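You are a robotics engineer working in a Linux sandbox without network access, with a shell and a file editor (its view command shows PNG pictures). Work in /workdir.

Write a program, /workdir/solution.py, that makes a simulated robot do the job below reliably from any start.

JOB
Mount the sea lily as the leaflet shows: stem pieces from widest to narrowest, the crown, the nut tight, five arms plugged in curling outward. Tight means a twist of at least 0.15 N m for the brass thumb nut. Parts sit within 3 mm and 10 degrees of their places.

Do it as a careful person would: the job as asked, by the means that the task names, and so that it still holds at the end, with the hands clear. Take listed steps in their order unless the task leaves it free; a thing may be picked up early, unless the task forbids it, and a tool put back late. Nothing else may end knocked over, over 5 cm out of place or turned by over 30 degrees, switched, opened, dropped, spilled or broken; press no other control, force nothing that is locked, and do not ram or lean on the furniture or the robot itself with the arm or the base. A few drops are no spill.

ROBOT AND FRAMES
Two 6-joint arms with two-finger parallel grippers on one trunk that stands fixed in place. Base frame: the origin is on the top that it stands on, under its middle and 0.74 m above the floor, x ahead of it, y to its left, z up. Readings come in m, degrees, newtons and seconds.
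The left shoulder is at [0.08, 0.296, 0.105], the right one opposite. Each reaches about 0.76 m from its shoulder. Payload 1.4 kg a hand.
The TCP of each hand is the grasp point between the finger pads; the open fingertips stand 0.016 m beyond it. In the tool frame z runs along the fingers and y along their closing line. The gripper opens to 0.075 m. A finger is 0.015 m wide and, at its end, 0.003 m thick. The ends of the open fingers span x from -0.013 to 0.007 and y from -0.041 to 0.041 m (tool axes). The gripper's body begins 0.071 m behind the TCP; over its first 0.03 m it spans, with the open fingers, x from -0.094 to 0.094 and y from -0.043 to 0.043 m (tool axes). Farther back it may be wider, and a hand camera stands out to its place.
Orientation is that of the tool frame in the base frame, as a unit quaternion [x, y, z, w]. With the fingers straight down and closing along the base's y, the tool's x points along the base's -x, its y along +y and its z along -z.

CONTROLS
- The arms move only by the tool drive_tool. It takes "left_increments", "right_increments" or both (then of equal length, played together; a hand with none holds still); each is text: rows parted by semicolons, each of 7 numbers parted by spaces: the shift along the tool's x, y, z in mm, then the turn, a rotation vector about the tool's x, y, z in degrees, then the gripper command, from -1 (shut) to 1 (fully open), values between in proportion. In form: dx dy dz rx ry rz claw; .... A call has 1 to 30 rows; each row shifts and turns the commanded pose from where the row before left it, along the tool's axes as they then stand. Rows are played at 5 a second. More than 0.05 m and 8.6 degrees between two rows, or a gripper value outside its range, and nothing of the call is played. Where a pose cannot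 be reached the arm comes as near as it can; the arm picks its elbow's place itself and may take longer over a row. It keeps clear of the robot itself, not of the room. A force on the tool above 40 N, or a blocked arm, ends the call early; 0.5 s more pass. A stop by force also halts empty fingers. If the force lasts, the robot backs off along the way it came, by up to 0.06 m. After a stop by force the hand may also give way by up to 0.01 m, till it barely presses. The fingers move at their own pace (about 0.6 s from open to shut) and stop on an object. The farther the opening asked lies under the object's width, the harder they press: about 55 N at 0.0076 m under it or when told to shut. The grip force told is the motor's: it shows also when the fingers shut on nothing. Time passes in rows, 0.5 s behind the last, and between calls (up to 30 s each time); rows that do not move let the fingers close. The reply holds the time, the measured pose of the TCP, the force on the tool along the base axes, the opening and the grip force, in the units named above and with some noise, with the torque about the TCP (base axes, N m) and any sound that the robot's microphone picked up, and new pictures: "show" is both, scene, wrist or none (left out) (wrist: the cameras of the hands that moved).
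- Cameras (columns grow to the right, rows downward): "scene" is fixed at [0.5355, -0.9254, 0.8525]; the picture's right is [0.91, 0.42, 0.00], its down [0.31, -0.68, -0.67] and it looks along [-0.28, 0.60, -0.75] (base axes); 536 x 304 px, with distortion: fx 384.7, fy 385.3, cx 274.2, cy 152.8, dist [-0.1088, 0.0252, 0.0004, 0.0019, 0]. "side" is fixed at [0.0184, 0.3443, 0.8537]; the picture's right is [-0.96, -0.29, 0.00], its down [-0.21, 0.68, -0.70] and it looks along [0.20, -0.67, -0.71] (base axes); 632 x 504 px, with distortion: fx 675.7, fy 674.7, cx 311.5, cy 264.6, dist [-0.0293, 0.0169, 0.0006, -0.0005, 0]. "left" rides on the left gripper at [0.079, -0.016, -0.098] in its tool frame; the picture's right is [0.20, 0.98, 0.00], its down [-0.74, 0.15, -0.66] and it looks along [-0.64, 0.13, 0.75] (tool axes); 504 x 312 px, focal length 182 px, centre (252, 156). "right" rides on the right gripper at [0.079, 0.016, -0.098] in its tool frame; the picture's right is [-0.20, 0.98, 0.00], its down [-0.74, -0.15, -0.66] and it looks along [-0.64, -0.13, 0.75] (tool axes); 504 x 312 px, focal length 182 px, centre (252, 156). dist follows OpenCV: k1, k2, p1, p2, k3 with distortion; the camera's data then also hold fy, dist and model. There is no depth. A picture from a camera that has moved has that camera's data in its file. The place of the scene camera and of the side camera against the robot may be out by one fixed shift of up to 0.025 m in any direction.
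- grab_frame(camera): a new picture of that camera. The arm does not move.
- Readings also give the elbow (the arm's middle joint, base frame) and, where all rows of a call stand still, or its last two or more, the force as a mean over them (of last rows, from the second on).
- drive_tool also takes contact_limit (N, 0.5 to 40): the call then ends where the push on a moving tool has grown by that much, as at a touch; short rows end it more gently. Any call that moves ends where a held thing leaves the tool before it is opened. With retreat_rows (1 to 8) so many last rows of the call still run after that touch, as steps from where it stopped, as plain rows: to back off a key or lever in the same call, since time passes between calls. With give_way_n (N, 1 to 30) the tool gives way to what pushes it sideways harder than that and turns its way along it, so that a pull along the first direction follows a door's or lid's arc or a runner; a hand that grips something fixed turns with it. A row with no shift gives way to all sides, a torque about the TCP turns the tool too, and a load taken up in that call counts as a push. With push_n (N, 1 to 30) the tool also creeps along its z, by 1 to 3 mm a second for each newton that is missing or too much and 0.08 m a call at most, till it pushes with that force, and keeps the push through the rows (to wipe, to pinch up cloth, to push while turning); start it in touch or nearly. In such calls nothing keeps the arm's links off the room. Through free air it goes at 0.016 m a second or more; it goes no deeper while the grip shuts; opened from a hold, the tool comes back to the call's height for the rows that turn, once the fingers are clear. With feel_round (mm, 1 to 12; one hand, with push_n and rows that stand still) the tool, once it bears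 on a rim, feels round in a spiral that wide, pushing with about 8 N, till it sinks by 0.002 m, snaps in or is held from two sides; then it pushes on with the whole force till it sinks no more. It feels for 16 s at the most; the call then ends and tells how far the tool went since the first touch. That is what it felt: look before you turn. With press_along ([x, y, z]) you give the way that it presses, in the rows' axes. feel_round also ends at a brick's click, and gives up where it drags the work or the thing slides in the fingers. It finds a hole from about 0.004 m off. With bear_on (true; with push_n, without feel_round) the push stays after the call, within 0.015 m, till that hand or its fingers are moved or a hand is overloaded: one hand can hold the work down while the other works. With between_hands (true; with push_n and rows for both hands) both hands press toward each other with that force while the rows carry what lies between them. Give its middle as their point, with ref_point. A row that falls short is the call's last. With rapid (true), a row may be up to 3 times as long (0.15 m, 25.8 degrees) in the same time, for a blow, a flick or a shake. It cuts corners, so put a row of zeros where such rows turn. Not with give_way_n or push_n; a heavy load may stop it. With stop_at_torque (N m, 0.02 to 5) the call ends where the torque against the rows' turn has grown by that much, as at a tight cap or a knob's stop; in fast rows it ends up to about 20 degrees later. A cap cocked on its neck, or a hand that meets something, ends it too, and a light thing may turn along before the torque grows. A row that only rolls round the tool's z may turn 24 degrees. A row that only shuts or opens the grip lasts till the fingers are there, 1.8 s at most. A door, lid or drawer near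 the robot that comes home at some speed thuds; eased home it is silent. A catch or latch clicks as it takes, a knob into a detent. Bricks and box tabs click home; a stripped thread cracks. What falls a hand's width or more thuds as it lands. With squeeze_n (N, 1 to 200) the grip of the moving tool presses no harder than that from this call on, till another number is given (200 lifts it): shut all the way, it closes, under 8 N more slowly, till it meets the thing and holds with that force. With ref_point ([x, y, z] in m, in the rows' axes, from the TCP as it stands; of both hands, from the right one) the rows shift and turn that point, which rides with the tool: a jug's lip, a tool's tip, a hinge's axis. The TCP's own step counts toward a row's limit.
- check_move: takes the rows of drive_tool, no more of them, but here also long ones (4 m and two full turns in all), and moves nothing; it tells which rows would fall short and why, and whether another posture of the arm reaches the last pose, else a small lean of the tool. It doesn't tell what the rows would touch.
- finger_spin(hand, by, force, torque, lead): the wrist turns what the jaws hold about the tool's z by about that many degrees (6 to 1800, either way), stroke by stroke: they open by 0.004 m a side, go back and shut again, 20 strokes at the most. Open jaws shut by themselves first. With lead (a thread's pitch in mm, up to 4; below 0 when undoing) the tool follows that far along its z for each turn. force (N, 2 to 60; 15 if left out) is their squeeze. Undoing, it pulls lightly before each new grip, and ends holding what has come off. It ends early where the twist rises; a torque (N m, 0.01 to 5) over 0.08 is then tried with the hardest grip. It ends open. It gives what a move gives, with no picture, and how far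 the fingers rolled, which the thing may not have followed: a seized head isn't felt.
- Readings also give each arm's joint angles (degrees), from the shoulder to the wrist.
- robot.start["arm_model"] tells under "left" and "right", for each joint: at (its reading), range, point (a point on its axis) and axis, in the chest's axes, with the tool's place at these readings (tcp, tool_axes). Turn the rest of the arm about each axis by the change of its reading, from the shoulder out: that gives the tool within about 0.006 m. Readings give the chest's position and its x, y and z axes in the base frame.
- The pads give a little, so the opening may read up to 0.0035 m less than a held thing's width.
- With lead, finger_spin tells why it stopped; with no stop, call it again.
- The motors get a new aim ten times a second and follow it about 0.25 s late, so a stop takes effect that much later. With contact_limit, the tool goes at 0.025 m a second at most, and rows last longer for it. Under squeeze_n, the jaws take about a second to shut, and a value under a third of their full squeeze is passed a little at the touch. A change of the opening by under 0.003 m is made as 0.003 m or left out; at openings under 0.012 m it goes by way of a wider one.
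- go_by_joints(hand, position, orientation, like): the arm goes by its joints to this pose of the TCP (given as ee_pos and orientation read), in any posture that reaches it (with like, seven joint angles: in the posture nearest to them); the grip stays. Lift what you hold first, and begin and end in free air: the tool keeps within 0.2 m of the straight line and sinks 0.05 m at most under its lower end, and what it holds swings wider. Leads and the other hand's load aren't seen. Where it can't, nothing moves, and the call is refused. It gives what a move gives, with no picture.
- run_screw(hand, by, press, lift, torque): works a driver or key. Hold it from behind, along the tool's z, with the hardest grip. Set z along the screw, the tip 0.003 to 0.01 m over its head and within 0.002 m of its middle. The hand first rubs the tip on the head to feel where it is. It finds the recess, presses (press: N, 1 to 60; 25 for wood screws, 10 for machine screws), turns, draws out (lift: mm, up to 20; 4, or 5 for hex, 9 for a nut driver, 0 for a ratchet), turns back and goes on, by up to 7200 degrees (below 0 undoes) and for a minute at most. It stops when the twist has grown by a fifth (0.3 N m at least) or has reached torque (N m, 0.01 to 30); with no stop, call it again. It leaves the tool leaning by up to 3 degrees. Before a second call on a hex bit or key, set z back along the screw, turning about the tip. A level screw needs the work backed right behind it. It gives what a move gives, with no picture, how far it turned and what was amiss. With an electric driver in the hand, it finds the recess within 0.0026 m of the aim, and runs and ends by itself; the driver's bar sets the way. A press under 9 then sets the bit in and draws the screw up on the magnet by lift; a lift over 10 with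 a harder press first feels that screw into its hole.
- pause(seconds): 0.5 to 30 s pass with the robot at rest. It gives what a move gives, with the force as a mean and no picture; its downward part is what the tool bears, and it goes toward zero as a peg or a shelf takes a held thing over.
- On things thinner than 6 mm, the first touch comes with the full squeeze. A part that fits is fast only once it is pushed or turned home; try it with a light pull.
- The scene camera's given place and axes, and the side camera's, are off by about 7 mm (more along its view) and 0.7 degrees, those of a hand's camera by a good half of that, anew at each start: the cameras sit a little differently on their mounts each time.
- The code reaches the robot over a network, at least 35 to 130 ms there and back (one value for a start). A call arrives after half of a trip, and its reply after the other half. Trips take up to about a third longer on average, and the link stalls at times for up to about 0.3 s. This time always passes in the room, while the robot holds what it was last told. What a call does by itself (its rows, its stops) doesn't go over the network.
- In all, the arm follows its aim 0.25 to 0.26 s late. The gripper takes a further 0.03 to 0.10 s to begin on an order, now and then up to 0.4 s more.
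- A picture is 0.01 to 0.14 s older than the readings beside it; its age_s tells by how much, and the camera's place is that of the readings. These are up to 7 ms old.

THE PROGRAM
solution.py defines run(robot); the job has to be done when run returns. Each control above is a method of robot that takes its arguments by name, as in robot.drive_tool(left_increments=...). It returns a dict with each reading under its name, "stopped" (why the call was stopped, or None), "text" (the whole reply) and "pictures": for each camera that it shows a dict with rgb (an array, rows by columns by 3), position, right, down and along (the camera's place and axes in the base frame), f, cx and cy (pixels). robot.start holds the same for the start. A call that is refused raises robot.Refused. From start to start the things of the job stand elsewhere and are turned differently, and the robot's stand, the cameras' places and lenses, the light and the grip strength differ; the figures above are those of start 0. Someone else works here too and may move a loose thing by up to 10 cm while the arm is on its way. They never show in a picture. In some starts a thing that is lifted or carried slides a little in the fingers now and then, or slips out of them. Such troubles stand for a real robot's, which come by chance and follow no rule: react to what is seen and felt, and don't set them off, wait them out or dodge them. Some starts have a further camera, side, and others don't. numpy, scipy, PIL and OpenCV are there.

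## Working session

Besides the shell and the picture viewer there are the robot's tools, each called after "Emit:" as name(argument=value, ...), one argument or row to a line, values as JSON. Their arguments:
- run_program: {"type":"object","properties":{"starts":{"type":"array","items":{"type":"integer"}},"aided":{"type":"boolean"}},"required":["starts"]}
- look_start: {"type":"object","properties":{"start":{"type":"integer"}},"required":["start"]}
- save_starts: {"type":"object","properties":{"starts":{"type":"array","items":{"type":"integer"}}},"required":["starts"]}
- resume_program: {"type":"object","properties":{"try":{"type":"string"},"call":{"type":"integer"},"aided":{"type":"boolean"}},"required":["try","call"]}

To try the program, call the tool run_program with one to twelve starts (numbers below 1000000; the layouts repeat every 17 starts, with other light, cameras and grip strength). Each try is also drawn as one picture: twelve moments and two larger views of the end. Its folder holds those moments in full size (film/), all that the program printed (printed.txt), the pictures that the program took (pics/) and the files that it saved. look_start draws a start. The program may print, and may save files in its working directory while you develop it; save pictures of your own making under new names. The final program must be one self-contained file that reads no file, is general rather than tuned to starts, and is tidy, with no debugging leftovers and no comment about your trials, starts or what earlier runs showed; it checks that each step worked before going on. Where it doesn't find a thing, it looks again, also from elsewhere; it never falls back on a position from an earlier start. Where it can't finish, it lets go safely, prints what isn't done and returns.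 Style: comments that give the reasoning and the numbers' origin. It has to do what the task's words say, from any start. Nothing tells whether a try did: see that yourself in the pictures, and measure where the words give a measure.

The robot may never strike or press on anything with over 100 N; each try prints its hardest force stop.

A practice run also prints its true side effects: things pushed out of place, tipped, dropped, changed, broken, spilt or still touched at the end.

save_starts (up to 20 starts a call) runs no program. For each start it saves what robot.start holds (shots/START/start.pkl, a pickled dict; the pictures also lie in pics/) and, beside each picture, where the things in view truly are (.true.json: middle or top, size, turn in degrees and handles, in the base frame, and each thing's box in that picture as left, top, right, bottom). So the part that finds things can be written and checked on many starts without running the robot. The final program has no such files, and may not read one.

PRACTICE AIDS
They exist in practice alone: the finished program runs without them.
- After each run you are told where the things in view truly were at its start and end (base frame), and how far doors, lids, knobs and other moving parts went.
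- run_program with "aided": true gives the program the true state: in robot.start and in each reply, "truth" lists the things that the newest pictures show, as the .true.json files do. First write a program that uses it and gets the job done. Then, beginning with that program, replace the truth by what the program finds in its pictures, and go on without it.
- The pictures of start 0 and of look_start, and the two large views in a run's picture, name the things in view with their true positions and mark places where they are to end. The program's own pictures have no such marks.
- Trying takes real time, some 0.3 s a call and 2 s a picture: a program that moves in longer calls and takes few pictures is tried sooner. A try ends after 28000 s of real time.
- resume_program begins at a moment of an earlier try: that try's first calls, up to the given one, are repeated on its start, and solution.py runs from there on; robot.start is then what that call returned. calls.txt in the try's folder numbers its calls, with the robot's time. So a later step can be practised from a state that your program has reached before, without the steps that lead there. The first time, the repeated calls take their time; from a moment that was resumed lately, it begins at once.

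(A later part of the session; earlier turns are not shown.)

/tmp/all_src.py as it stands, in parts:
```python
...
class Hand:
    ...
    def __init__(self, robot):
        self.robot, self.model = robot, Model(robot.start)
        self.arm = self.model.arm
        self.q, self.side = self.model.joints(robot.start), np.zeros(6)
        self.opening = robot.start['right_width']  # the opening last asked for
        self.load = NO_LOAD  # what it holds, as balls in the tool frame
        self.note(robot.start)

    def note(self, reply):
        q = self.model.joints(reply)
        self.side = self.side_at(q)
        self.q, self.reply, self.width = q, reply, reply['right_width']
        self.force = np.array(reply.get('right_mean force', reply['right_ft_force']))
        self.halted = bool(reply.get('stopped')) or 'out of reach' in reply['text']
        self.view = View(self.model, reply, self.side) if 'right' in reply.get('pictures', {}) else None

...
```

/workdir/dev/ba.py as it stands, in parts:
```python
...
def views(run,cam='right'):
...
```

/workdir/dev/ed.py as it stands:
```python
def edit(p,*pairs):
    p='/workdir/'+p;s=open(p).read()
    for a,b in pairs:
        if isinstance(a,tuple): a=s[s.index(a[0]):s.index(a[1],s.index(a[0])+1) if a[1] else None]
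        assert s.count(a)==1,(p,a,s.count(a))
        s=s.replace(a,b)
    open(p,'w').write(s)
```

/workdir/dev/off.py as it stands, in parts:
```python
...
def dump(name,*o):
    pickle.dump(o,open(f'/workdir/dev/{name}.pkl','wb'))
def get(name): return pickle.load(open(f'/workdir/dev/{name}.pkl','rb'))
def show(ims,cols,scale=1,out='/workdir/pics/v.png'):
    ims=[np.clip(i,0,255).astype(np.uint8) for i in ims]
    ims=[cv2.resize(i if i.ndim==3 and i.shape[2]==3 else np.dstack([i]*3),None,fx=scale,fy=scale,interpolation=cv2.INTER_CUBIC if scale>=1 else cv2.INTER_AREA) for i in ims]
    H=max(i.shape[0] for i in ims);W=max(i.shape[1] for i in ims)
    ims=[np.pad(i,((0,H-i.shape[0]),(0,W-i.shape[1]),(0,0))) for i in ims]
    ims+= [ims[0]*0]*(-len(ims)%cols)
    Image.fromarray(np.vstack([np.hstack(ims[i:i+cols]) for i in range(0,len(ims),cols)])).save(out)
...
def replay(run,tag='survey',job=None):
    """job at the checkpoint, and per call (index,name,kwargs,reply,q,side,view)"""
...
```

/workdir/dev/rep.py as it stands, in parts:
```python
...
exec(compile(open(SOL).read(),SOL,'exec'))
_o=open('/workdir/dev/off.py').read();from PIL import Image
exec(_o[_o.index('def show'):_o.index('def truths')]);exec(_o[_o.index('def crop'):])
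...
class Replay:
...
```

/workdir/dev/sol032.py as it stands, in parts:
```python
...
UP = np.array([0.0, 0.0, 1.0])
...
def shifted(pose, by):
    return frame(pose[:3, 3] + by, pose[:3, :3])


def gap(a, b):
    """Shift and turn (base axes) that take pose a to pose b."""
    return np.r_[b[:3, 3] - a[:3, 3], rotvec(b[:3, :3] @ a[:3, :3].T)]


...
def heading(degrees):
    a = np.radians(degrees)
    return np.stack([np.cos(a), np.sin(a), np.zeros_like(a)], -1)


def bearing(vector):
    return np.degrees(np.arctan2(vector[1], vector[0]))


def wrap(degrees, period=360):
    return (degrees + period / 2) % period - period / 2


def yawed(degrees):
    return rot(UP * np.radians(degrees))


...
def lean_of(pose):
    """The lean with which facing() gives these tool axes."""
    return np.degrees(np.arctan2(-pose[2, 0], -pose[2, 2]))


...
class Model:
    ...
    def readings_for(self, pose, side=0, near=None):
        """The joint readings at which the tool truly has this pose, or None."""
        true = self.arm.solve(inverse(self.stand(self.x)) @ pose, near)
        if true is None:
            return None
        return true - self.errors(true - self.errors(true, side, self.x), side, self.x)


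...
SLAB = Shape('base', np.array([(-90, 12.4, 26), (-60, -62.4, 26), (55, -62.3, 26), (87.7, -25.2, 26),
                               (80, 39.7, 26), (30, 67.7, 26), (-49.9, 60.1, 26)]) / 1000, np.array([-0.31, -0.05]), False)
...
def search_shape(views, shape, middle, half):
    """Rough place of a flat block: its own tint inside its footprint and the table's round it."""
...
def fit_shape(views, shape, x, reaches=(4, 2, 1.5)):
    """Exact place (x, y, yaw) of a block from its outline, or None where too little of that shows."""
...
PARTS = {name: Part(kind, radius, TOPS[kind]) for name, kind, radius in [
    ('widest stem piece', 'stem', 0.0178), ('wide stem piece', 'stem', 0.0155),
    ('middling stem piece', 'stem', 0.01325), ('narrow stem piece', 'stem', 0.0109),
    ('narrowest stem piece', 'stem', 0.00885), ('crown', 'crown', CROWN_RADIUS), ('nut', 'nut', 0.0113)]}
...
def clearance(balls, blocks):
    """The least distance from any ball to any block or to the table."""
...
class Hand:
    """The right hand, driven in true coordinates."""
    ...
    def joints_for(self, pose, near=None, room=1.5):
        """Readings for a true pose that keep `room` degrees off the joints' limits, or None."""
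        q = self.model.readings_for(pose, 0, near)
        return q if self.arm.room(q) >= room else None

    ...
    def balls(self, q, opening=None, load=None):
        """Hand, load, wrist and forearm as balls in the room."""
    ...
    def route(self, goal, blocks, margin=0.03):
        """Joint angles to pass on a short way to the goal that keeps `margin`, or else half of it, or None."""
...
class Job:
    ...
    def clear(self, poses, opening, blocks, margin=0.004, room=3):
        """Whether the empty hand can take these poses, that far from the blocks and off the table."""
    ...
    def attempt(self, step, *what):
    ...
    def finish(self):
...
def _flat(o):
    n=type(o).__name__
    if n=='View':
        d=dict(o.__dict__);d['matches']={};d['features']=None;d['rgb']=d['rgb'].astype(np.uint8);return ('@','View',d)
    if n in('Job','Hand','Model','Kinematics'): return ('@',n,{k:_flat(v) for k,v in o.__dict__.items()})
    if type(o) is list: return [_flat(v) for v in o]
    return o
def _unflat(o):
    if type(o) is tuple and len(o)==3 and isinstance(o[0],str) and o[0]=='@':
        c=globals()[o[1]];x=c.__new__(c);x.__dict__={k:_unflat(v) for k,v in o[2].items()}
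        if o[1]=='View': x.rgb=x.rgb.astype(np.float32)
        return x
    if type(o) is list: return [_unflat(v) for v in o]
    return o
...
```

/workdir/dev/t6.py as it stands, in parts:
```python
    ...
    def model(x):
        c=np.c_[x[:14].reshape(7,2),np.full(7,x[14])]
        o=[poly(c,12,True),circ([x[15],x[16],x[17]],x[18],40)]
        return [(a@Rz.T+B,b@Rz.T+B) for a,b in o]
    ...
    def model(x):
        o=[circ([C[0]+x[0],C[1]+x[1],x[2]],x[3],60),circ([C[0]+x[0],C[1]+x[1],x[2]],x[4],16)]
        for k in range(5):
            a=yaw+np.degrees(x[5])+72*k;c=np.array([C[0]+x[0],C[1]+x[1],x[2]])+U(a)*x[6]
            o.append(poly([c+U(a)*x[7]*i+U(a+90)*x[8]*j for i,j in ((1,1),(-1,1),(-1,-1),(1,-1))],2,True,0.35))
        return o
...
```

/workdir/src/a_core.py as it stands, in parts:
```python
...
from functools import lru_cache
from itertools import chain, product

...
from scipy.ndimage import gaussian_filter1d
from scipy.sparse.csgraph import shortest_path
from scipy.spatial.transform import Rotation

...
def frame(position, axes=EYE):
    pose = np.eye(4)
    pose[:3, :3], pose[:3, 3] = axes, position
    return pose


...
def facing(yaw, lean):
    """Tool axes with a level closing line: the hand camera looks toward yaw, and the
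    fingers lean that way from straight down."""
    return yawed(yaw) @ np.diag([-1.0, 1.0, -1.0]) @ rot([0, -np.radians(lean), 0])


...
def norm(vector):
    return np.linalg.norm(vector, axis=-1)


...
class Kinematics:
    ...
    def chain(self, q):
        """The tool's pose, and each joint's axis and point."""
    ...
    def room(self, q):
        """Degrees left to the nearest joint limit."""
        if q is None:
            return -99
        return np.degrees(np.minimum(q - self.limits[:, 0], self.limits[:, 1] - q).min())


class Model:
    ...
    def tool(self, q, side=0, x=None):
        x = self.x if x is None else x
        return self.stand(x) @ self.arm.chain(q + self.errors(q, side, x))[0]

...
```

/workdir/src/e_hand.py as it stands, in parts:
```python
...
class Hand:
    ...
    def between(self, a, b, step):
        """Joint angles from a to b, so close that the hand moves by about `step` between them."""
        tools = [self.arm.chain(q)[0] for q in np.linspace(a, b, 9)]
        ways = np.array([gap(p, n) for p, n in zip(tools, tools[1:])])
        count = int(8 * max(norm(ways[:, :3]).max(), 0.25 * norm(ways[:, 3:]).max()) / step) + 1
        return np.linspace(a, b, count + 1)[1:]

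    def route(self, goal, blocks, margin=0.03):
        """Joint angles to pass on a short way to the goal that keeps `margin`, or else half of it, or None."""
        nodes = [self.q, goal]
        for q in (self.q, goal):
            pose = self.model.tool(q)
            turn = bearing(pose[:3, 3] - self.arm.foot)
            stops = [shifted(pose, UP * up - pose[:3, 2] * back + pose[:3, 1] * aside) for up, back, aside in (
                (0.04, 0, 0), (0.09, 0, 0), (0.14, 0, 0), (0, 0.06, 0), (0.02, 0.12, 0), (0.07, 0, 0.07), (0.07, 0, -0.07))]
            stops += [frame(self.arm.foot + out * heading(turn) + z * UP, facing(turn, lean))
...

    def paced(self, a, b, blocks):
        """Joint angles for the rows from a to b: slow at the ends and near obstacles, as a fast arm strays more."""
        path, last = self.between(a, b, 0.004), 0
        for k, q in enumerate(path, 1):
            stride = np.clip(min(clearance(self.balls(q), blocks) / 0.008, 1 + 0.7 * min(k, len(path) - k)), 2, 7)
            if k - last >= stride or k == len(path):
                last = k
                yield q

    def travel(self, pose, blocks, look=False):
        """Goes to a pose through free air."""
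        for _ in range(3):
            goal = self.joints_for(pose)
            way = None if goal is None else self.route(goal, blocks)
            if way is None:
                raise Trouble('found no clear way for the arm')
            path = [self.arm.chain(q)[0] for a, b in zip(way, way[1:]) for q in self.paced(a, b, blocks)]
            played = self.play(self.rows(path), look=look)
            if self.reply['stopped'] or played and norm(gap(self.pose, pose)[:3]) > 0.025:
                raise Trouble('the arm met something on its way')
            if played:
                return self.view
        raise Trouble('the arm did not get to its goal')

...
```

```bash
cd /workdir && cat > /tmp/d.py <<'E'
SOL='/workdir/dev/sol032.py';exec(open('/workdir/dev/rep.py').read())
D=[]
l0=Job.locate
def locate(s,shape,last,views):
    d=dict(run=run,i=R.i,shape=shape.name,last=last.copy(),view=_flat(views[-1]),truth=s.hand.reply['truth'],n=len(s.mounted),waiting=list(s.waiting));D.append(d)
    d['x']=l0(s,shape,last,views);d['j']=R.i;return d['x']
Job.locate=locate
for n in map(int,sys.argv[2:]):
    run='032_start%d'%n;R=Replay(run,'survey');job=R.job
    try:
        for name in list(PARTS)[:-1]: job.attempt(job.mount, name)
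        job.attempt(job.screw_nut);job.finish()
    except Exception as e: print(run,repr(e))
pickle.dump(D,open('/workdir/dev/loc%s.pkl'%sys.argv[1],'wb'))
E
python3 /tmp/d.py a 0 5 14 & python3 /tmp/d.py b 16 10 3; wait
cat > /tmp/d2.py <<'E'
exec(open('/workdir/dev/off.py').read())
D=get('loca')+get('locb');f0=fit_edges;G=[]
def fit_edges(*a):
    r=f0(*a);G.append(r);return r
for d in D:
    if d['shape']!='base' or d['view'] is None: continue
    v=_unflat(d['view']);T=[t for t in d['truth'] if 'base' in t['name']][0]
    def rep(x):
        G.clear();fit_shape([v],SLAB,x)
        if not G: return 'none'
        x,e,g=G[0];return '%s %.0f sh %.2f n%d'%((x[:2]-T['centre'][:2])*1000//1,wrap(np.degrees(x[2])-T['yaw']),g.mean(),len(g))
    sc,x=search_shape([v],SLAB,d['last'],0.14)
    print(d['run'][9:],d['i'],d['n'],rep(d['last']),'| %.2f'%sc,rep(x))
E
python3 /tmp/d2.py | awk '$3==7 || NR%3==0'
```

```text
032_start16 Trouble('the fingers did not get the arm')
032_start3 Trouble('found no clear way for the arm')
032_start5 ValueError('min() iterable argument is empty')
032_start14 ValueError('min() iterable argument is empty')
0 96 2 [-5.  1.] 0 sh 0.89 n75 | 0.84 [ 1. -6.] -180 sh 0.54 n68
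0 178 5 [-5.  0.] 1 sh 0.90 n72 | 0.70 [ 0. -6.] -179 sh 0.52 n65
0 348 7 [-5.  1.] 0 sh 0.85 n96 | 1.05 [-5.  1.] 0 sh 0.85 n97
0 389 7 [-2.  1.] 23 sh 0.24 n96 | 1.08 [-5.  2.] 0 sh 0.83 n98
0 417 7 [-4.  4.] 71 sh 0.26 n98 | 0.98 [-4.  5.] 0 sh 0.89 n83
0 446 7 [1. 5.] 72 sh 0.30 n83 | 1.04 [-2.  6.] 0 sh 0.90 n92
0 479 7 [-4.  7.] 66 sh 0.28 n92 | 1.12 [-1.  2.] 0 sh 0.97 n98
0 539 7 [-2. -4.] 72 sh 0.30 n98 | 0.97 [-3.  0.] 1 sh 0.91 n91
0 549 7 [-10.  -6.] 34 sh 0.37 n93 | 1.10 [-5.  0.] 1 sh 0.82 n98
0 558 7 [-5.  0.] 1 sh 0.88 n91 | 0.98 [-5.  0.] 1 sh 0.88 n91
0 569 7 [-4.  0.] 0 sh 0.81 n93 | 0.99 [-4.  0.] -0 sh 0.82 n98
5 74 0 [-1. -2.] 0 sh 0.95 n62 | 0.64 [  6. -11.] -34 sh 0.29 n62
5 168 3 [-1. -3.] -0 sh 0.95 n61 | 0.60 [  6. -12.] -35 sh 0.43 n60
5 488 5 [-1. -2.] 0 sh 0.91 n57 | 0.52 [ 4. -6.] 165 sh 0.60 n48
5 720 7 [-2. -2.] 0 sh 0.82 n97 | 1.06 [-2. -2.] 0 sh 0.82 n97
5 761 7 [  1. -10.] 68 sh 0.45 n97 | 1.05 [-1.  2.] -0 sh 0.85 n98
5 1012 7 [ 5. -6.] 67 sh 0.39 n94 | 0.97 [-2.  1.] -1 sh 0.74 n94
5 1043 7 [0. 2.] 73 sh 0.34 n97 | 1.00 [2. 3.] -0 sh 0.89 n83
5 1074 7 [6. 8.] 77 sh 0.36 n83 | 1.17 [3. 0.] -0 sh 0.93 n98
5 1114 7 [ 3. -1.] -0 sh 0.88 n98 | 1.11 [ 3. -1.] -0 sh 0.88 n98
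14 53 1 [-3.  0.] 1 sh 0.98 n64 | 0.71 [-3.  0.] 1 sh 0.95 n64
14 323 3 [-3.  0.] 1 sh 0.97 n64 | 0.69 [-3.  0.] 1 sh 0.97 n63
14 392 6 [-3.  0.] 1 sh 0.71 n66 | 0.55 [ 29. -14.] -177 sh 0.42 n69
14 569 7 [-2.  1.] 1 sh 0.88 n91 | 0.99 [-2.  1.] 1 sh 0.84 n96
14 623 7 [-2.  6.] 79 sh 0.36 n86 | 1.03 [-5.  3.] 1 sh 0.83 n98
14 656 7 [-2.  5.] 72 sh 0.30 n98 | 0.96 [-3.  6.] -0 sh 0.94 n79
14 688 7 [2. 2.] 71 sh 0.38 n82 | 1.05 [0. 6.] -0 sh 0.96 n94
14 722 7 [0. 7.] 70 sh 0.37 n92 | 1.13 [0. 3.] 1 sh 0.96 n98
14 739 7 [0. 1.] 1 sh 0.96 n98 | 1.13 [0. 1.] 1 sh 0.96 n98
16 153 2 [-14.  -4.] 0 sh 0.97 n69 | 0.75 [-14.  -4.] 0 sh 0.96 n69
16 219 5 [-15.  -4.] 0 sh 0.92 n66 | 0.65 [-15.  -4.] 0 sh 0.91 n65
16 423 7 [-14.  -3.] 0 sh 0.90 n98 | 0.97 [-14.  -3.] 0 sh 0.89 n98
16 453 7 [-12.  -3.] 47 sh 0.36 n84 | 1.05 [-16.  -2.] -0 sh 0.84 n97
16 480 7 [-19.   3.] 70 sh 0.33 n98 | 0.95 [-15.   1.] 0 sh 0.80 n98
16 507 7 [-8.  2.] 67 sh 0.39 n80 | 0.92 [-12.   1.] 0 sh 0.95 n84
16 521 7 [-12.   0.] -0 sh 0.96 n93 | 1.01 [-12.   0.] -0 sh 0.91 n98
16 532 7 [-12.   1.] 0 sh 0.98 n91 | 1.01 [-12.   1.] 0 sh 0.92 n97
16 546 7 [-12.   1.] 0 sh 0.97 n92 | 1.02 [-12.   1.] 0 sh 0.91 n98
10 69 0 [-26.   1.] 0 sh 0.96 n80 | 0.97 [-26.   1.] 0 sh 0.96 n80
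10 174 3 [-26.  -2.] -0 sh 0.95 n82 | 0.97 [-26.  -2.] -0 sh 0.93 n84
10 239 6 [-26.   0.] -0 sh 0.79 n86 | 0.88 [-26.   0.] -0 sh 0.78 n86
10 379 7 [-26.  -1.] -0 sh 0.85 n98 | 1.10 [-26.  -1.] -0 sh 0.85 n98
10 408 7 [-26.   2.] 82 sh 0.32 n98 | 1.02 [-26.   3.] 0 sh 0.78 n92
10 442 7 [-16.   4.] 65 sh 0.36 n83 | 0.98 [-23.   4.] -0 sh 0.92 n83
10 474 7 [-23.  -3.] 64 sh 0.39 n95 | 1.09 [-21.   1.] 0 sh 0.97 n98
10 505 7 [-25.  -5.] 72 sh 0.41 n98 | 0.96 [-23.  -1.] 0 sh 0.98 n94
10 540 7 [-24.   6.] 69 sh 0.37 n89 | 1.01 [-25.  -1.] 1 sh 0.87 n93
10 548 7 [-25.  -1.] -0 sh 0.84 n96 | 1.08 [-25.  -1.] -0 sh 0.85 n97
3 26 0 [-2. -6.] -0 sh 0.96 n67 | 0.68 [  1. -13.] 179 sh 0.66 n59
3 95 3 [-2. -5.] 0 sh 0.97 n65 | 0.65 [  1. -12.] 179 sh 0.56 n59
3 165 6 [-2. -6.] -0 sh 0.76 n67 | 0.57 [ 12. -12.] 149 sh 0.32 n66
3 353 7 [-2. -6.] -0 sh 0.83 n98 | 1.00 [-2. -6.] -0 sh 0.83 n98
3 595 7 [-2. -6.] -0 sh 0.84 n94 | 0.95 [-2. -6.] -0 sh 0.82 n97
3 628 7 [ 6. -6.] 31 sh 0.28 n95 | 1.02 [-2. -4.] -0 sh 0.85 n98
3 745 7 [1. 1.] 70 sh 0.41 n98 | 1.01 [ 0. -1.] -0 sh 0.87 n84
3 876 7 [ 4. -6.] 70 sh 0.52 n77 | 1.10 [ 2. -1.] -0 sh 0.94 n90
3 888 7 [  6. -15.] 99 sh 0.35 n82 | 1.11 [ 3. -3.] -0 sh 0.93 n98
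3 892 7 [ 3. -2.] 0 sh 0.91 n98 | 1.14 [ 3. -2.] 0 sh 0.91 n98
3 902 7 [-1. -9.] 67 sh 0.36 n98 | 1.06 [ 2. -6.] 0 sh 0.83 n98
3 906 7 [ 2. -6.] 0 sh 0.85 n98 | 1.06 [ 2. -6.] 0 sh 0.86 n98
3 917 7 [-1. -5.] 75 sh 0.34 n91 | 1.07 [-1. -6.] 0 sh 0.80 n98
3 927 7 [0. 7.] 43 sh 0.33 n90 | 1.14 [-2. -4.] 0 sh 0.87 n98
3 939 7 [-3.  7.] 70 sh 0.29 n98 | 1.02 [-1. -1.] -0 sh 0.87 n84
3 947 7 [6. 0.] 71 sh 0.40 n88 | 1.09 [ 2. -1.] -1 sh 0.90 n98
3 955 7 [  6. -19.] 40 sh 0.45 n83 | 1.07 [ 3. -3.] -1 sh 0.87 n84
3 959 7 [ 3. -3.] -1 sh 0.96 n96 | 1.13 [ 3. -3.] -1 sh 0.95 n98
3 970 7 [-3. -5.] 65 sh 0.30 n98 | 1.09 [ 2. -6.] 0 sh 0.85 n98
```

```bash
cd /workdir && grep -v ' tap\|stroke\|more\|saved' runs/032_start16/more.txt | awk -F'[][]' '$2>=480 && $2<=530' | cut -c1-150; grep -h lifted runs/032*/more.txt | cut -c1-45 | tr '\n' ' '; cat > /tmp/d2.py <<'E'
exec(open('/workdir/dev/off.py').read())
job,C=replay('032_start16');ims=[]
for c in C[508:524]:
    if c is None: continue
    print(c['i'],c['pose'][:3,3]*1000,c['r']['right_width'],c['r']['right_ft_force'],[(t['centre'],t['tilt']) for t in c['r']['truth'] if ('holder' in t['name'] or 'feath' in t['name']) and t['centre'][2]<0.15] if c['v'] else '')
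    if c['v'] and c['i']<518: ims.append(c['v'].rgb[:220])
show(ims[-2:],2,1.3)
E
python3 /tmp/d2.py
```

```text
[480] base [  4.84  -1.42 -74.62] [([0.341, -0.315, 0.088], -163.0, 0)]
[481] crown [2, 3, 4] [-0.57 -0.03] -110.86084675546675 -1.883227548473624 1.0 [([0.339, -0.312, 0.151], -93.0, 0)]
[483] near holder [-0.68  0.46  7.88]
[486] grip arm 2 42 0.0058 [30.02 -1.52 28.04]
[488] lifted [-0.83  0.98  4.27] [([0.497, -0.472, 0.011], -47.0, 0)]
[495] over crown 0.0058 32.47312963146109 slid 4.860920200441127
[502] in [  0.19   1.42 -12.36] [ 1.1 -2.8  3.7]
[504] turned -80 -76.56215666576296 [-1.5 -2.4 -1.1] [-0.04, -0.06, 0.88]
[507] base [ -4.02  -2.36 -68.08] [([0.334, -0.317, 0.088], 129.0, 0)]
[508] crown [3, 4] [-0.82  0.28] -179.030066285518 0.3929371357117098 1.0 [([0.335, -0.315, 0.151], -161.0, 0)]
[509] near holder [-0.72  0.8   0.31]
[512] grip arm 3 42 0.0058 [28.12 -1.78 28.57]
[514] lifted [-2.15  3.71  2.23] [([0.495, -0.47, 0.011], -47.0, 0)]
[521] base [-0.49 -0.45 -0.29] [([0.334, -0.317, 0.088], 129.0, 0)]
[522] crown [4] [ 0.15 -0.78] -178.12216327095211 0.9079030145658948 1.0 [([0.335, -0.315, 0.151], -161.0, 0)]
[524] holder [-1.22  1.87 -1.95]
[525] near holder [0.   1.31 2.22]
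[528] grip arm 3 42 0.0 [29.5  -1.84 29.63]
[370] lifted [-0.22  0.84 -1.34] [([0.5, -0.4 [396] lifted [-1.15  0.41  3.12] [([0.499, -0 [425] lifted [-0.11  0.26  2.27] [([0.499, -0 [454] lifted [-0.8   1.64 -6.94] [([0.498, -0 [490] lifted [-0.53 -0.69 -3.1 ] [([0.497, -0 [388] lifted [-1.24  1.51  3.88] [([0.569, -0 [418] lifted [-0.66 -0.89 -0.94] [([0.568, -0 [453] lifted [-0.68  0.41  2.31] [([0.568, -0 [481] lifted [-0.4  -0.59  4.56] [([0.568, -0 [518] lifted [-1.36  1.13  3.32] [([0.567, -0 [592] lifted [-1.32  1.    3.38] [([0.516, -0 [630] lifted [-0.89  1.87 13.67] [([0.514, -0 [663] lifted [-0.72  1.1   0.01] [([0.513, -0 [696] lifted [ -1.22   0.51 -10.  ] [([0.511, [730] lifted [ 0.24  2.21 -3.98] [([0.51, -0. [434] lifted [-0.47  1.    1.72] [([0.498, -0 [460] lifted [-0.56  1.84  7.87] [([0.497, -0 [488] lifted [-0.83  0.98  4.27] [([0.497, -0 [514] lifted [-2.15  3.71  2.23] [([0.495, -0 [364] lifted [-0.77  1.24  0.43] [([0.552, -0 [604] lifted [-1.04  0.85  6.21] [([0.551, -0 [647] lifted [  1.28   1.27 -13.25] [([0.504, [753] lifted [  0.02   1.49 -12.58] [([0.503, [740] lifted [ 0.38 -0.82  1.67] [([0.559, -0 [780] lifted [-0.35  0.66  8.24] [([0.454, -0 [1020] lifted [-1.5  -0.01  0.12] [([0.453, - [1051] lifted [ 0.43 -0.57 -4.49] [([0.453, - [1085] lifted [ 1.24 -1.84  2.66] [([0.453, - 508 [ 302.11 -321.28  252.4 ] 0.0201 [1.2, -0.3, 1.4] [([0.533, -0.484, 0.056], 2), ([0.556, -0.509, 0.056], 2), ([0.497, -0.472, 0.011], 0)]
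509 [ 486.4  -513.38   98.44] 0.0201 [-1.6, 2.7, -1.1] [([0.533, -0.484, 0.056], 2), ([0.556, -0.509, 0.056], 2), ([0.497, -0.472, 0.011], 0)]
510 [ 509.27 -498.76   68.06] 0.0201 [0.5, 0.1, 0.7] 
511 [ 505.44 -496.41   58.38] 0.0201 [-1.3, 0.5, -0.3] 
512 [ 505.25 -496.28   60.05] 0.0058 [-0.9, 0.6, 0.4] [([0.532, -0.483, 0.058], 2), ([0.554, -0.506, 0.056], 3), ([0.495, -0.47, 0.011], 0)]
513 [ 504.38 -497.11   59.49] 0.0058 [10.4, -8.5, 1.1] 
514 [ 504.3  -497.11   78.11] 0.0058 [-2.0, 0.4, 0.5] [([0.53, -0.486, 0.077], 1), ([0.553, -0.506, 0.056], 3), ([0.495, -0.47, 0.011], 0)]
515 [ 504.34 -497.32   69.92] 0.0058 [0.9, -0.9, 2.6] 
516 [ 503.83 -497.86   66.71] 0.0197 [0.1, 0.2, 1.2] 
517 [ 503.44 -497.86   63.71] 0.032 [-1.6, 1.3, -0.3] 
518 [ 488.95 -512.9   114.94] 0.032 [-1.6, 1.7, -2.1] 
519 [ 488.97 -512.92  114.77] 0.032 [-1.4, 1.6, -1.0] 
520 [ 212.27 -324.98  215.84] 0.0197 [2.8, 2.0, 4.6] 
521 [ 212.24 -324.87  215.79] 0.0197 [0.8, 0.1, 0.7] [([0.523, -0.425, 0.022], 115), ([0.554, -0.506, 0.056], 3), ([0.495, -0.47, 0.011], 0)]
522 [ 325.28 -334.18  255.83] 0.0197 [0.0, 1.9, 0.0] [([0.523, -0.425, 0.022], 115), ([0.554, -0.506, 0.056], 3), ([0.495, -0.47, 0.011], 0)]
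523 [ 414.89 -523.43  168.37] 0.0751 [7.9, -5.0, 4.5] 
```

View /workdir/pics/v.png

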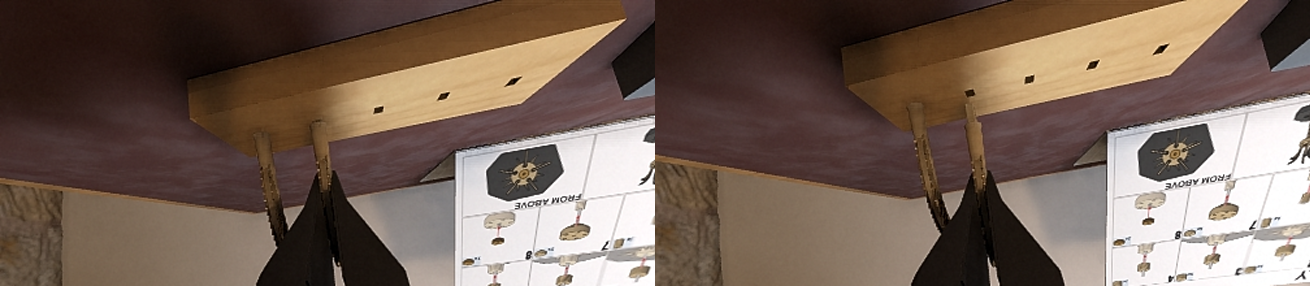

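```bash
cd /workdir && cat > /tmp/d.py <<'E'
SOL='/workdir/dev/sol032.py';exec(open('/workdir/dev/rep.py').read())
D=[];t0=Hand.travel
def travel(s,pose,blocks,**k):
    try: return t0(s,pose,blocks,**k)
    except Trouble as e:
        r=s.robot;s.robot=None;D.append(pickle.loads(pickle.dumps((run,R.i,_flat(s),pose,blocks))));s.robot=r;raise
Hand.travel=travel
for n,tag in ((14,'arm4'),(3,'arm3'),(5,'survey')):
    run='032_start%d'%n;R=Replay(run,tag);job=R.job
    try: job.attempt(job.plug_arm) if n!=5 else job.attempt(job.mount,list(PARTS)[0])
    except Exception as e: print(run,repr(e))
pickle.dump(D,open('/workdir/dev/routes.pkl','wb'))
E
python3 /tmp/d.py; cat > /tmp/d2.py <<'E'
exec(open('/workdir/dev/off.py').read())
for run,i,h,pose,blocks in get('routes'):
    hand=_unflat(h);goal=hand.joints_for(pose)
    print(run,i,pose[:3,3],lean_of(pose),np.degrees(hand.model.readings_for(pose)).round(),'start %.1f'%(1000*clearance(hand.balls(hand.q),blocks)))
    if goal is None: continue
    def c(p):
        q=hand.joints_for(p)
        if q is None: return 'x'
        B=hand.balls(q);c=[clearance(w[None],blocks) for w in B];return '%.0f(%d)'%(1000*min(c),np.argmin(c))
    for n,d in (('up',UP),('back',-pose[:3,2]),('fwd',heading(bearing(pose[:3,2])))): print('  ',n,*[c(shifted(pose,d*s)) for s in np.arange(0,0.13,0.015)])
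    t=time.time();print(hand.route(goal,blocks) is not None,time.time()-t)
E
python3 /tmp/d2.py
```

```text
032_start14 ValueError('min() iterable argument is empty')
032_start3 Trouble('found no clear way for the arm')
032_start14 731 [ 0.43 -0.33  0.25] 43.867921494437375 [-14.   6.  76.  66.  60. -38.] start 22.7
   up 14(102) 19(102) 21(102) 26(102) 33(102) x x x x
   back 14(102) 14(102) 17(102) 13(102) 14(102) 18(102) x x x
   fwd 14(102) 17(0) 5(0) -4(0) -6(0) -1(0) 6(0) 7(0) 6(0)
False 1.0036864280700684
032_start3 889 [ 0.36 -0.37  0.26] 42.0 [-24.   0.  77.  83.  53. -52.] start 15.8
   up 10(2) x x x x x x x x
   back 10(2) x x x x x x x x
   fwd 10(2) 16(2) 25(3) 27(2) 34(2) 26(0) 16(0) 11(0) 10(0)
False 0.3892340660095215
032_start3 903 [ 0.37 -0.36  0.26] 42.0 [-23.   2.  75.  84.  53. -53.] start 15.3
   up 10(2) x x x x x x x x
   back 10(2) x x x x x x x x
   fwd 10(2) 16(2) 25(2) 27(2) 20(6) 13(2) 15(2) 11(0) 10(0)
False 0.4312326908111572
032_start3 956 [ 0.37 -0.36  0.26] 42.0 [-23.   0.  77.  82.  54. -50.] start 14.0
   up 10(2) 20(2) x x x x x x x
   back 10(2) 13(2) x x x x x x x
   fwd 10(2) 16(2) 25(2) 27(2) 34(2) 26(0) 16(0) 11(0) 10(0)
False 0.4129195213317871
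032_start3 971 [ 0.37 -0.37  0.26] 42.0 [-24.   3.  74.  84.  53. -53.] start 14.1
   up 10(2) x x x x x x x x
   back 10(2) x x x x x x x x
   fwd 10(2) 16(2) 25(2) 27(2) 20(6) 13(2) 15(2) 11(0) 10(0)
False 0.4564070701599121
032_start5 59 [ 0.47 -0.38  0.21] 16.02345851419154 [-10.  44.  22. 100.  90.  -4.] start 78.2
```

```bash
cd /workdir && cat > /tmp/e.py <<'E'
exec(open('dev/ed.py').read())
edit('src/e_hand.py',
(('    def route(self','    def paced'),'''    def stops(self, ends):
        """Places that a way between these joint angles might pass: the likely ones, then random ones without end."""
        poses = [self.model.tool(q) for q in ends]
        likely = [shifted(pose, UP * up - pose[:3, 2] * back + pose[:3, 1] * aside) for up, back, aside in (
            (0.04, 0, 0), (0, 0.06, 0), (0.09, 0, 0), (0.14, 0, 0), (0.02, 0.12, 0), (0.07, 0, 0.07), (0.07, 0, -0.07))
                  for pose in poses]
        likely += [frame(self.arm.foot + out * heading(turn) + z * UP, facing(turn, lean))
                   for out, z, lean in ((0.26, 0.32, 42), (0.4, 0.25, 35), (0.17, 0.23, 25), (0.18, 0.13, 5), (0.4, 0.33, 52))
                   for turn in (bearing(pose[:3, 3] - self.arm.foot) for pose in poses)]
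        yield from (q for q in map(self.joints_for, likely) if q is not None)
        dice = np.random.default_rng(0)
        while True:
            q = ends[0] + dice.choice([0, 0, 0.5, 1, 1]) * (ends[1] - ends[0]) + dice.normal(0, dice.choice([0.06, 0.15, 0.3]), 6)
            if self.arm.room(q) > 2:
                yield q

    def route(self, goal, blocks, margin=0.015, tries=24):
        """Joint angles to pass on a way to the goal that keeps `margin` from the blocks, or None.

        From either end a tree of clear moves grows by one stop after the other, until the two meet.
        """
        ends = [self.q, goal]
        balls_at = [self.balls(q) for q in ends]
        tight = [room - 0.3 * abs(room) - 0.0005 for room in (clearance(balls, blocks) for balls in balls_at)]

        def roomy(q):
            """Near a tight start or goal, the room asked for grows with the distance from it."""
            balls = self.balls(q)
            return clearance(balls, blocks) > min(margin, *(t + 0.15 * norm(balls - b).mean() for t, b in zip(tight, balls_at)))

        def passes(a, b):
            path = self.between(a, b, 0.008)
            return all(map(roomy, chain(path[3::6], path)))

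        if passes(*ends):
            return ends
        trees = [[[q]] for q in ends]
        for q in filter(roomy, islice(self.stops(ends), tries)):
            ways = []
            for tree in trees:
                nearest = tree[:1] + sorted(tree[1:], key=lambda way: norm(way[-1] - q))[:3]
                tree += islice((way + [q] for way in nearest if passes(way[-1], q)), 1)
                ways += tree[-1:] * (tree[-1][-1] is q)
            if len(ways) == 2:
                way, short = ways[0] + ways[1][-2::-1], [self.q]
                while len(way) > 1:
                    way = way[next(k for k in range(len(way) - 1, 0, -1) if k == 1 or passes(way[0], way[k])):]
                    short.append(way[0])
                return short
        return None

'''),
('''            way = None if goal is None else self.route(goal, blocks)
''','''            ways = (self.route(goal, blocks, *effort) for effort in ((0.03, 40), (0.015, 400), (0.008, 400)))
            way = None if goal is None else next(filter(None, ways), None)
'''))
edit('src/a_core.py',('from itertools import chain, product','from itertools import chain, islice, product'),('from scipy.sparse.csgraph import shortest_path\n',''))
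E
python3 /tmp/e.py;  cat > /tmp/d2.py <<'E'
exec(open('/workdir/dev/off.py').read())
for run,i,h,pose,blocks in get('routes'):
    hand=_unflat(h);goal=hand.joints_for(pose)
    if goal is None: continue
    for e in ((0.03,40),(0.015,400),(0.03,400)):
        t=time.time();w=hand.route(goal,blocks,*e);print(run,i,e,'%.1f'%(time.time()-t),w and [hand.model.tool(q)[:3,3] for q in w])
E
python3 /tmp/d2.py | sed 's/array//g'
```

```text
032_start14 731 (0.03, 40) 0.4 [([ 0.54, -0.58,  0.1 ]), ([ 0.32, -0.27,  0.47]), ([ 0.43, -0.33,  0.25])]
032_start14 731 (0.015, 400) 0.4 [([ 0.54, -0.58,  0.1 ]), ([ 0.4 , -0.5 ,  0.33]), ([ 0.46, -0.34,  0.33]), ([ 0.43, -0.33,  0.25])]
032_start14 731 (0.03, 400) 0.4 [([ 0.54, -0.58,  0.1 ]), ([ 0.32, -0.27,  0.47]), ([ 0.43, -0.33,  0.25])]
032_start3 889 (0.03, 40) 0.1 [([ 0.39, -0.35,  0.26]), ([ 0.46, -0.36,  0.33]), ([ 0.36, -0.37,  0.26])]
032_start3 889 (0.015, 400) 0.2 [([ 0.39, -0.35,  0.26]), ([ 0.46, -0.36,  0.33]), ([ 0.36, -0.37,  0.26])]
032_start3 889 (0.03, 400) 0.1 [([ 0.39, -0.35,  0.26]), ([ 0.46, -0.36,  0.33]), ([ 0.36, -0.37,  0.26])]
032_start3 903 (0.03, 40) 0.1 [([ 0.4 , -0.34,  0.25]), ([ 0.46, -0.35,  0.33]), ([ 0.37, -0.36,  0.26])]
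032_start3 903 (0.015, 400) 0.2 [([ 0.4 , -0.34,  0.25]), ([ 0.46, -0.35,  0.33]), ([ 0.37, -0.36,  0.26])]
032_start3 903 (0.03, 400) 0.1 [([ 0.4 , -0.34,  0.25]), ([ 0.46, -0.35,  0.33]), ([ 0.37, -0.36,  0.26])]
032_start3 956 (0.03, 40) 0.2 [([ 0.39, -0.35,  0.25]), ([ 0.46, -0.36,  0.33]), ([ 0.37, -0.36,  0.26])]
032_start3 956 (0.015, 400) 0.2 [([ 0.39, -0.35,  0.25]), ([ 0.46, -0.36,  0.33]), ([ 0.37, -0.36,  0.26])]
032_start3 956 (0.03, 400) 0.2 [([ 0.39, -0.35,  0.25]), ([ 0.46, -0.36,  0.33]), ([ 0.37, -0.36,  0.26])]
032_start3 971 (0.03, 40) 0.2 [([ 0.4 , -0.35,  0.25]), ([ 0.46, -0.36,  0.33]), ([ 0.37, -0.37,  0.26])]
032_start3 971 (0.015, 400) 0.2 [([ 0.4 , -0.35,  0.25]), ([ 0.46, -0.36,  0.33]), ([ 0.37, -0.37,  0.26])]
032_start3 971 (0.03, 400) 0.2 [([ 0.4 , -0.35,  0.25]), ([ 0.46, -0.36,  0.33]), ([ 0.37, -0.37,  0.26])]
```

```bash
cd /workdir && cat > /tmp/d.py <<'E'
SOL='/workdir/dev/sol032.py';exec(open('/workdir/dev/rep.py').read())
s0=Hand.settle;l0=Hand.line;E=[];np.set_printoptions(precision=1)
def line(s,pose,*a,**k):
    r=l0(s,pose,*a,**k);E.append(gap(s.pose,pose)[:3]@yawed(np.degrees(s.q[0]))*1000);return r
def settle(s,pose,*a):
    E.clear();E.append(gap(s.pose,pose)[:3]@yawed(np.degrees(s.q[0]))*1000);r=s0(s,pose,*a)
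    if norm(E[-1])>2: print(run[9:],R.i,a,np.degrees(s.q).round()[1:3],*E)
    return r
Hand.settle=settle;Hand.line=line
for n in (3,5,0):
    run='032_start%d'%n;R=Replay(run,'tight');job=R.job
    try: job.finish()
    except Exception as e: pass
E
python3 /tmp/d.py
```

```text
3 361 (0.0006,) [39. 70.] [-0.8  1.7 -0.7] [ 0.8 -1.3  1.9] [-0.6 -1.5 -1.9] [ 0.3  0.8 -0.8] [-0.2 -0.5  2.6]
3 601 (0.0006,) [47. 54.] [0.4 1.3 6.6] [ 0.5 -0.9  0.1] [ 0.2 -1.4 -2.8]
3 632 (0.001,) [34. 82.] [2.4 1.1 3. ] [-3.1 -0.4  1.4]
3 644 (0.0006,) [44. 63.] [-0.1  2.4 -3.4] [-0.1 -1.8  5.3]
3 750 (0.0006,) [53. 47.] [-1.1  1.1 -0.3] [ 0.9 -0.6  3.8]
5 726 (0.001,) [41. 69.] [ 0.2 -0.8  3.5] [-0.6 -1.5  3.5]
5 730 (0.002,) [50. 51.] [ 1.6 -4.9  1.3] [-0.4  2.7  1. ] [-0.1  3.4  0.6]
5 737 (0.0006,) [53. 46.] [ 0.7 -0.9 -0.9] [-1.1 -0.5 -4.2]
5 767 (0.001,) [40. 78.] [ 2.5 -3.   2.4] [-2.   1.6  2. ]
5 770 (0.002,) [27. 98.] [-5.5 -3.1  0.5] [4.5 1.5 0. ]
5 785 (0.001, 2) [18. 65.] [-0.3  1.5  2.2] [ 1.3 -3.3 -3.6]
5 1017 (0.0006,) [39. 71.] [-0.4  0.1 -0.7] [-0.6 -0.7  4.8]
5 1048 (0.0006,) [48. 55.] [-1.3  1.6 -0.6] [ 0.2 -0.2  3.6]
5 1066 (0.0006,) [17. 70.] [ 4.8 -6.   0.1] [-0.5  1.8  1.1] [-0.5 -1.   0.5] [ 0.7 -0.7 -1.5] [-1.   2.  -0.2]
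5 1082 (0.0006,) [57. 39.] [-0.1  2.5 -1.9] [ 1.1 -1.3  2. ] [-1.   0.5  0.8] [ 0.5 -0.1 -0.7] [-0.8  0.3 -2.5]
5 1111 (0.0015,) [-12. 140.] [-0.9  0.3 -9.6] [-1.8 -0.3 -3. ] [-2.5 -0.2 -2.4]
0 353 (0.001,) [21. 98.] [-0.3 -0.4 -5.5] [ 0.1 -1.4  4.1]
0 393 (0.0006,) [26. 90.] [-0.8  1.4 -2.6] [-0.1 -0.8  3.8]
0 422 (0.0006,) [33. 80.] [-0.6  1.  -0.3] [-0.6 -2.2  2.6]
0 451 (0.0006,) [41. 67.] [-1.2  0.4 -2.5] [ 1.1 -0.3  6.1]
0 574 (0.001,) [27. 96.] [-0.9 -0.7 -4.3] [0.8 0.2 3.1]
```

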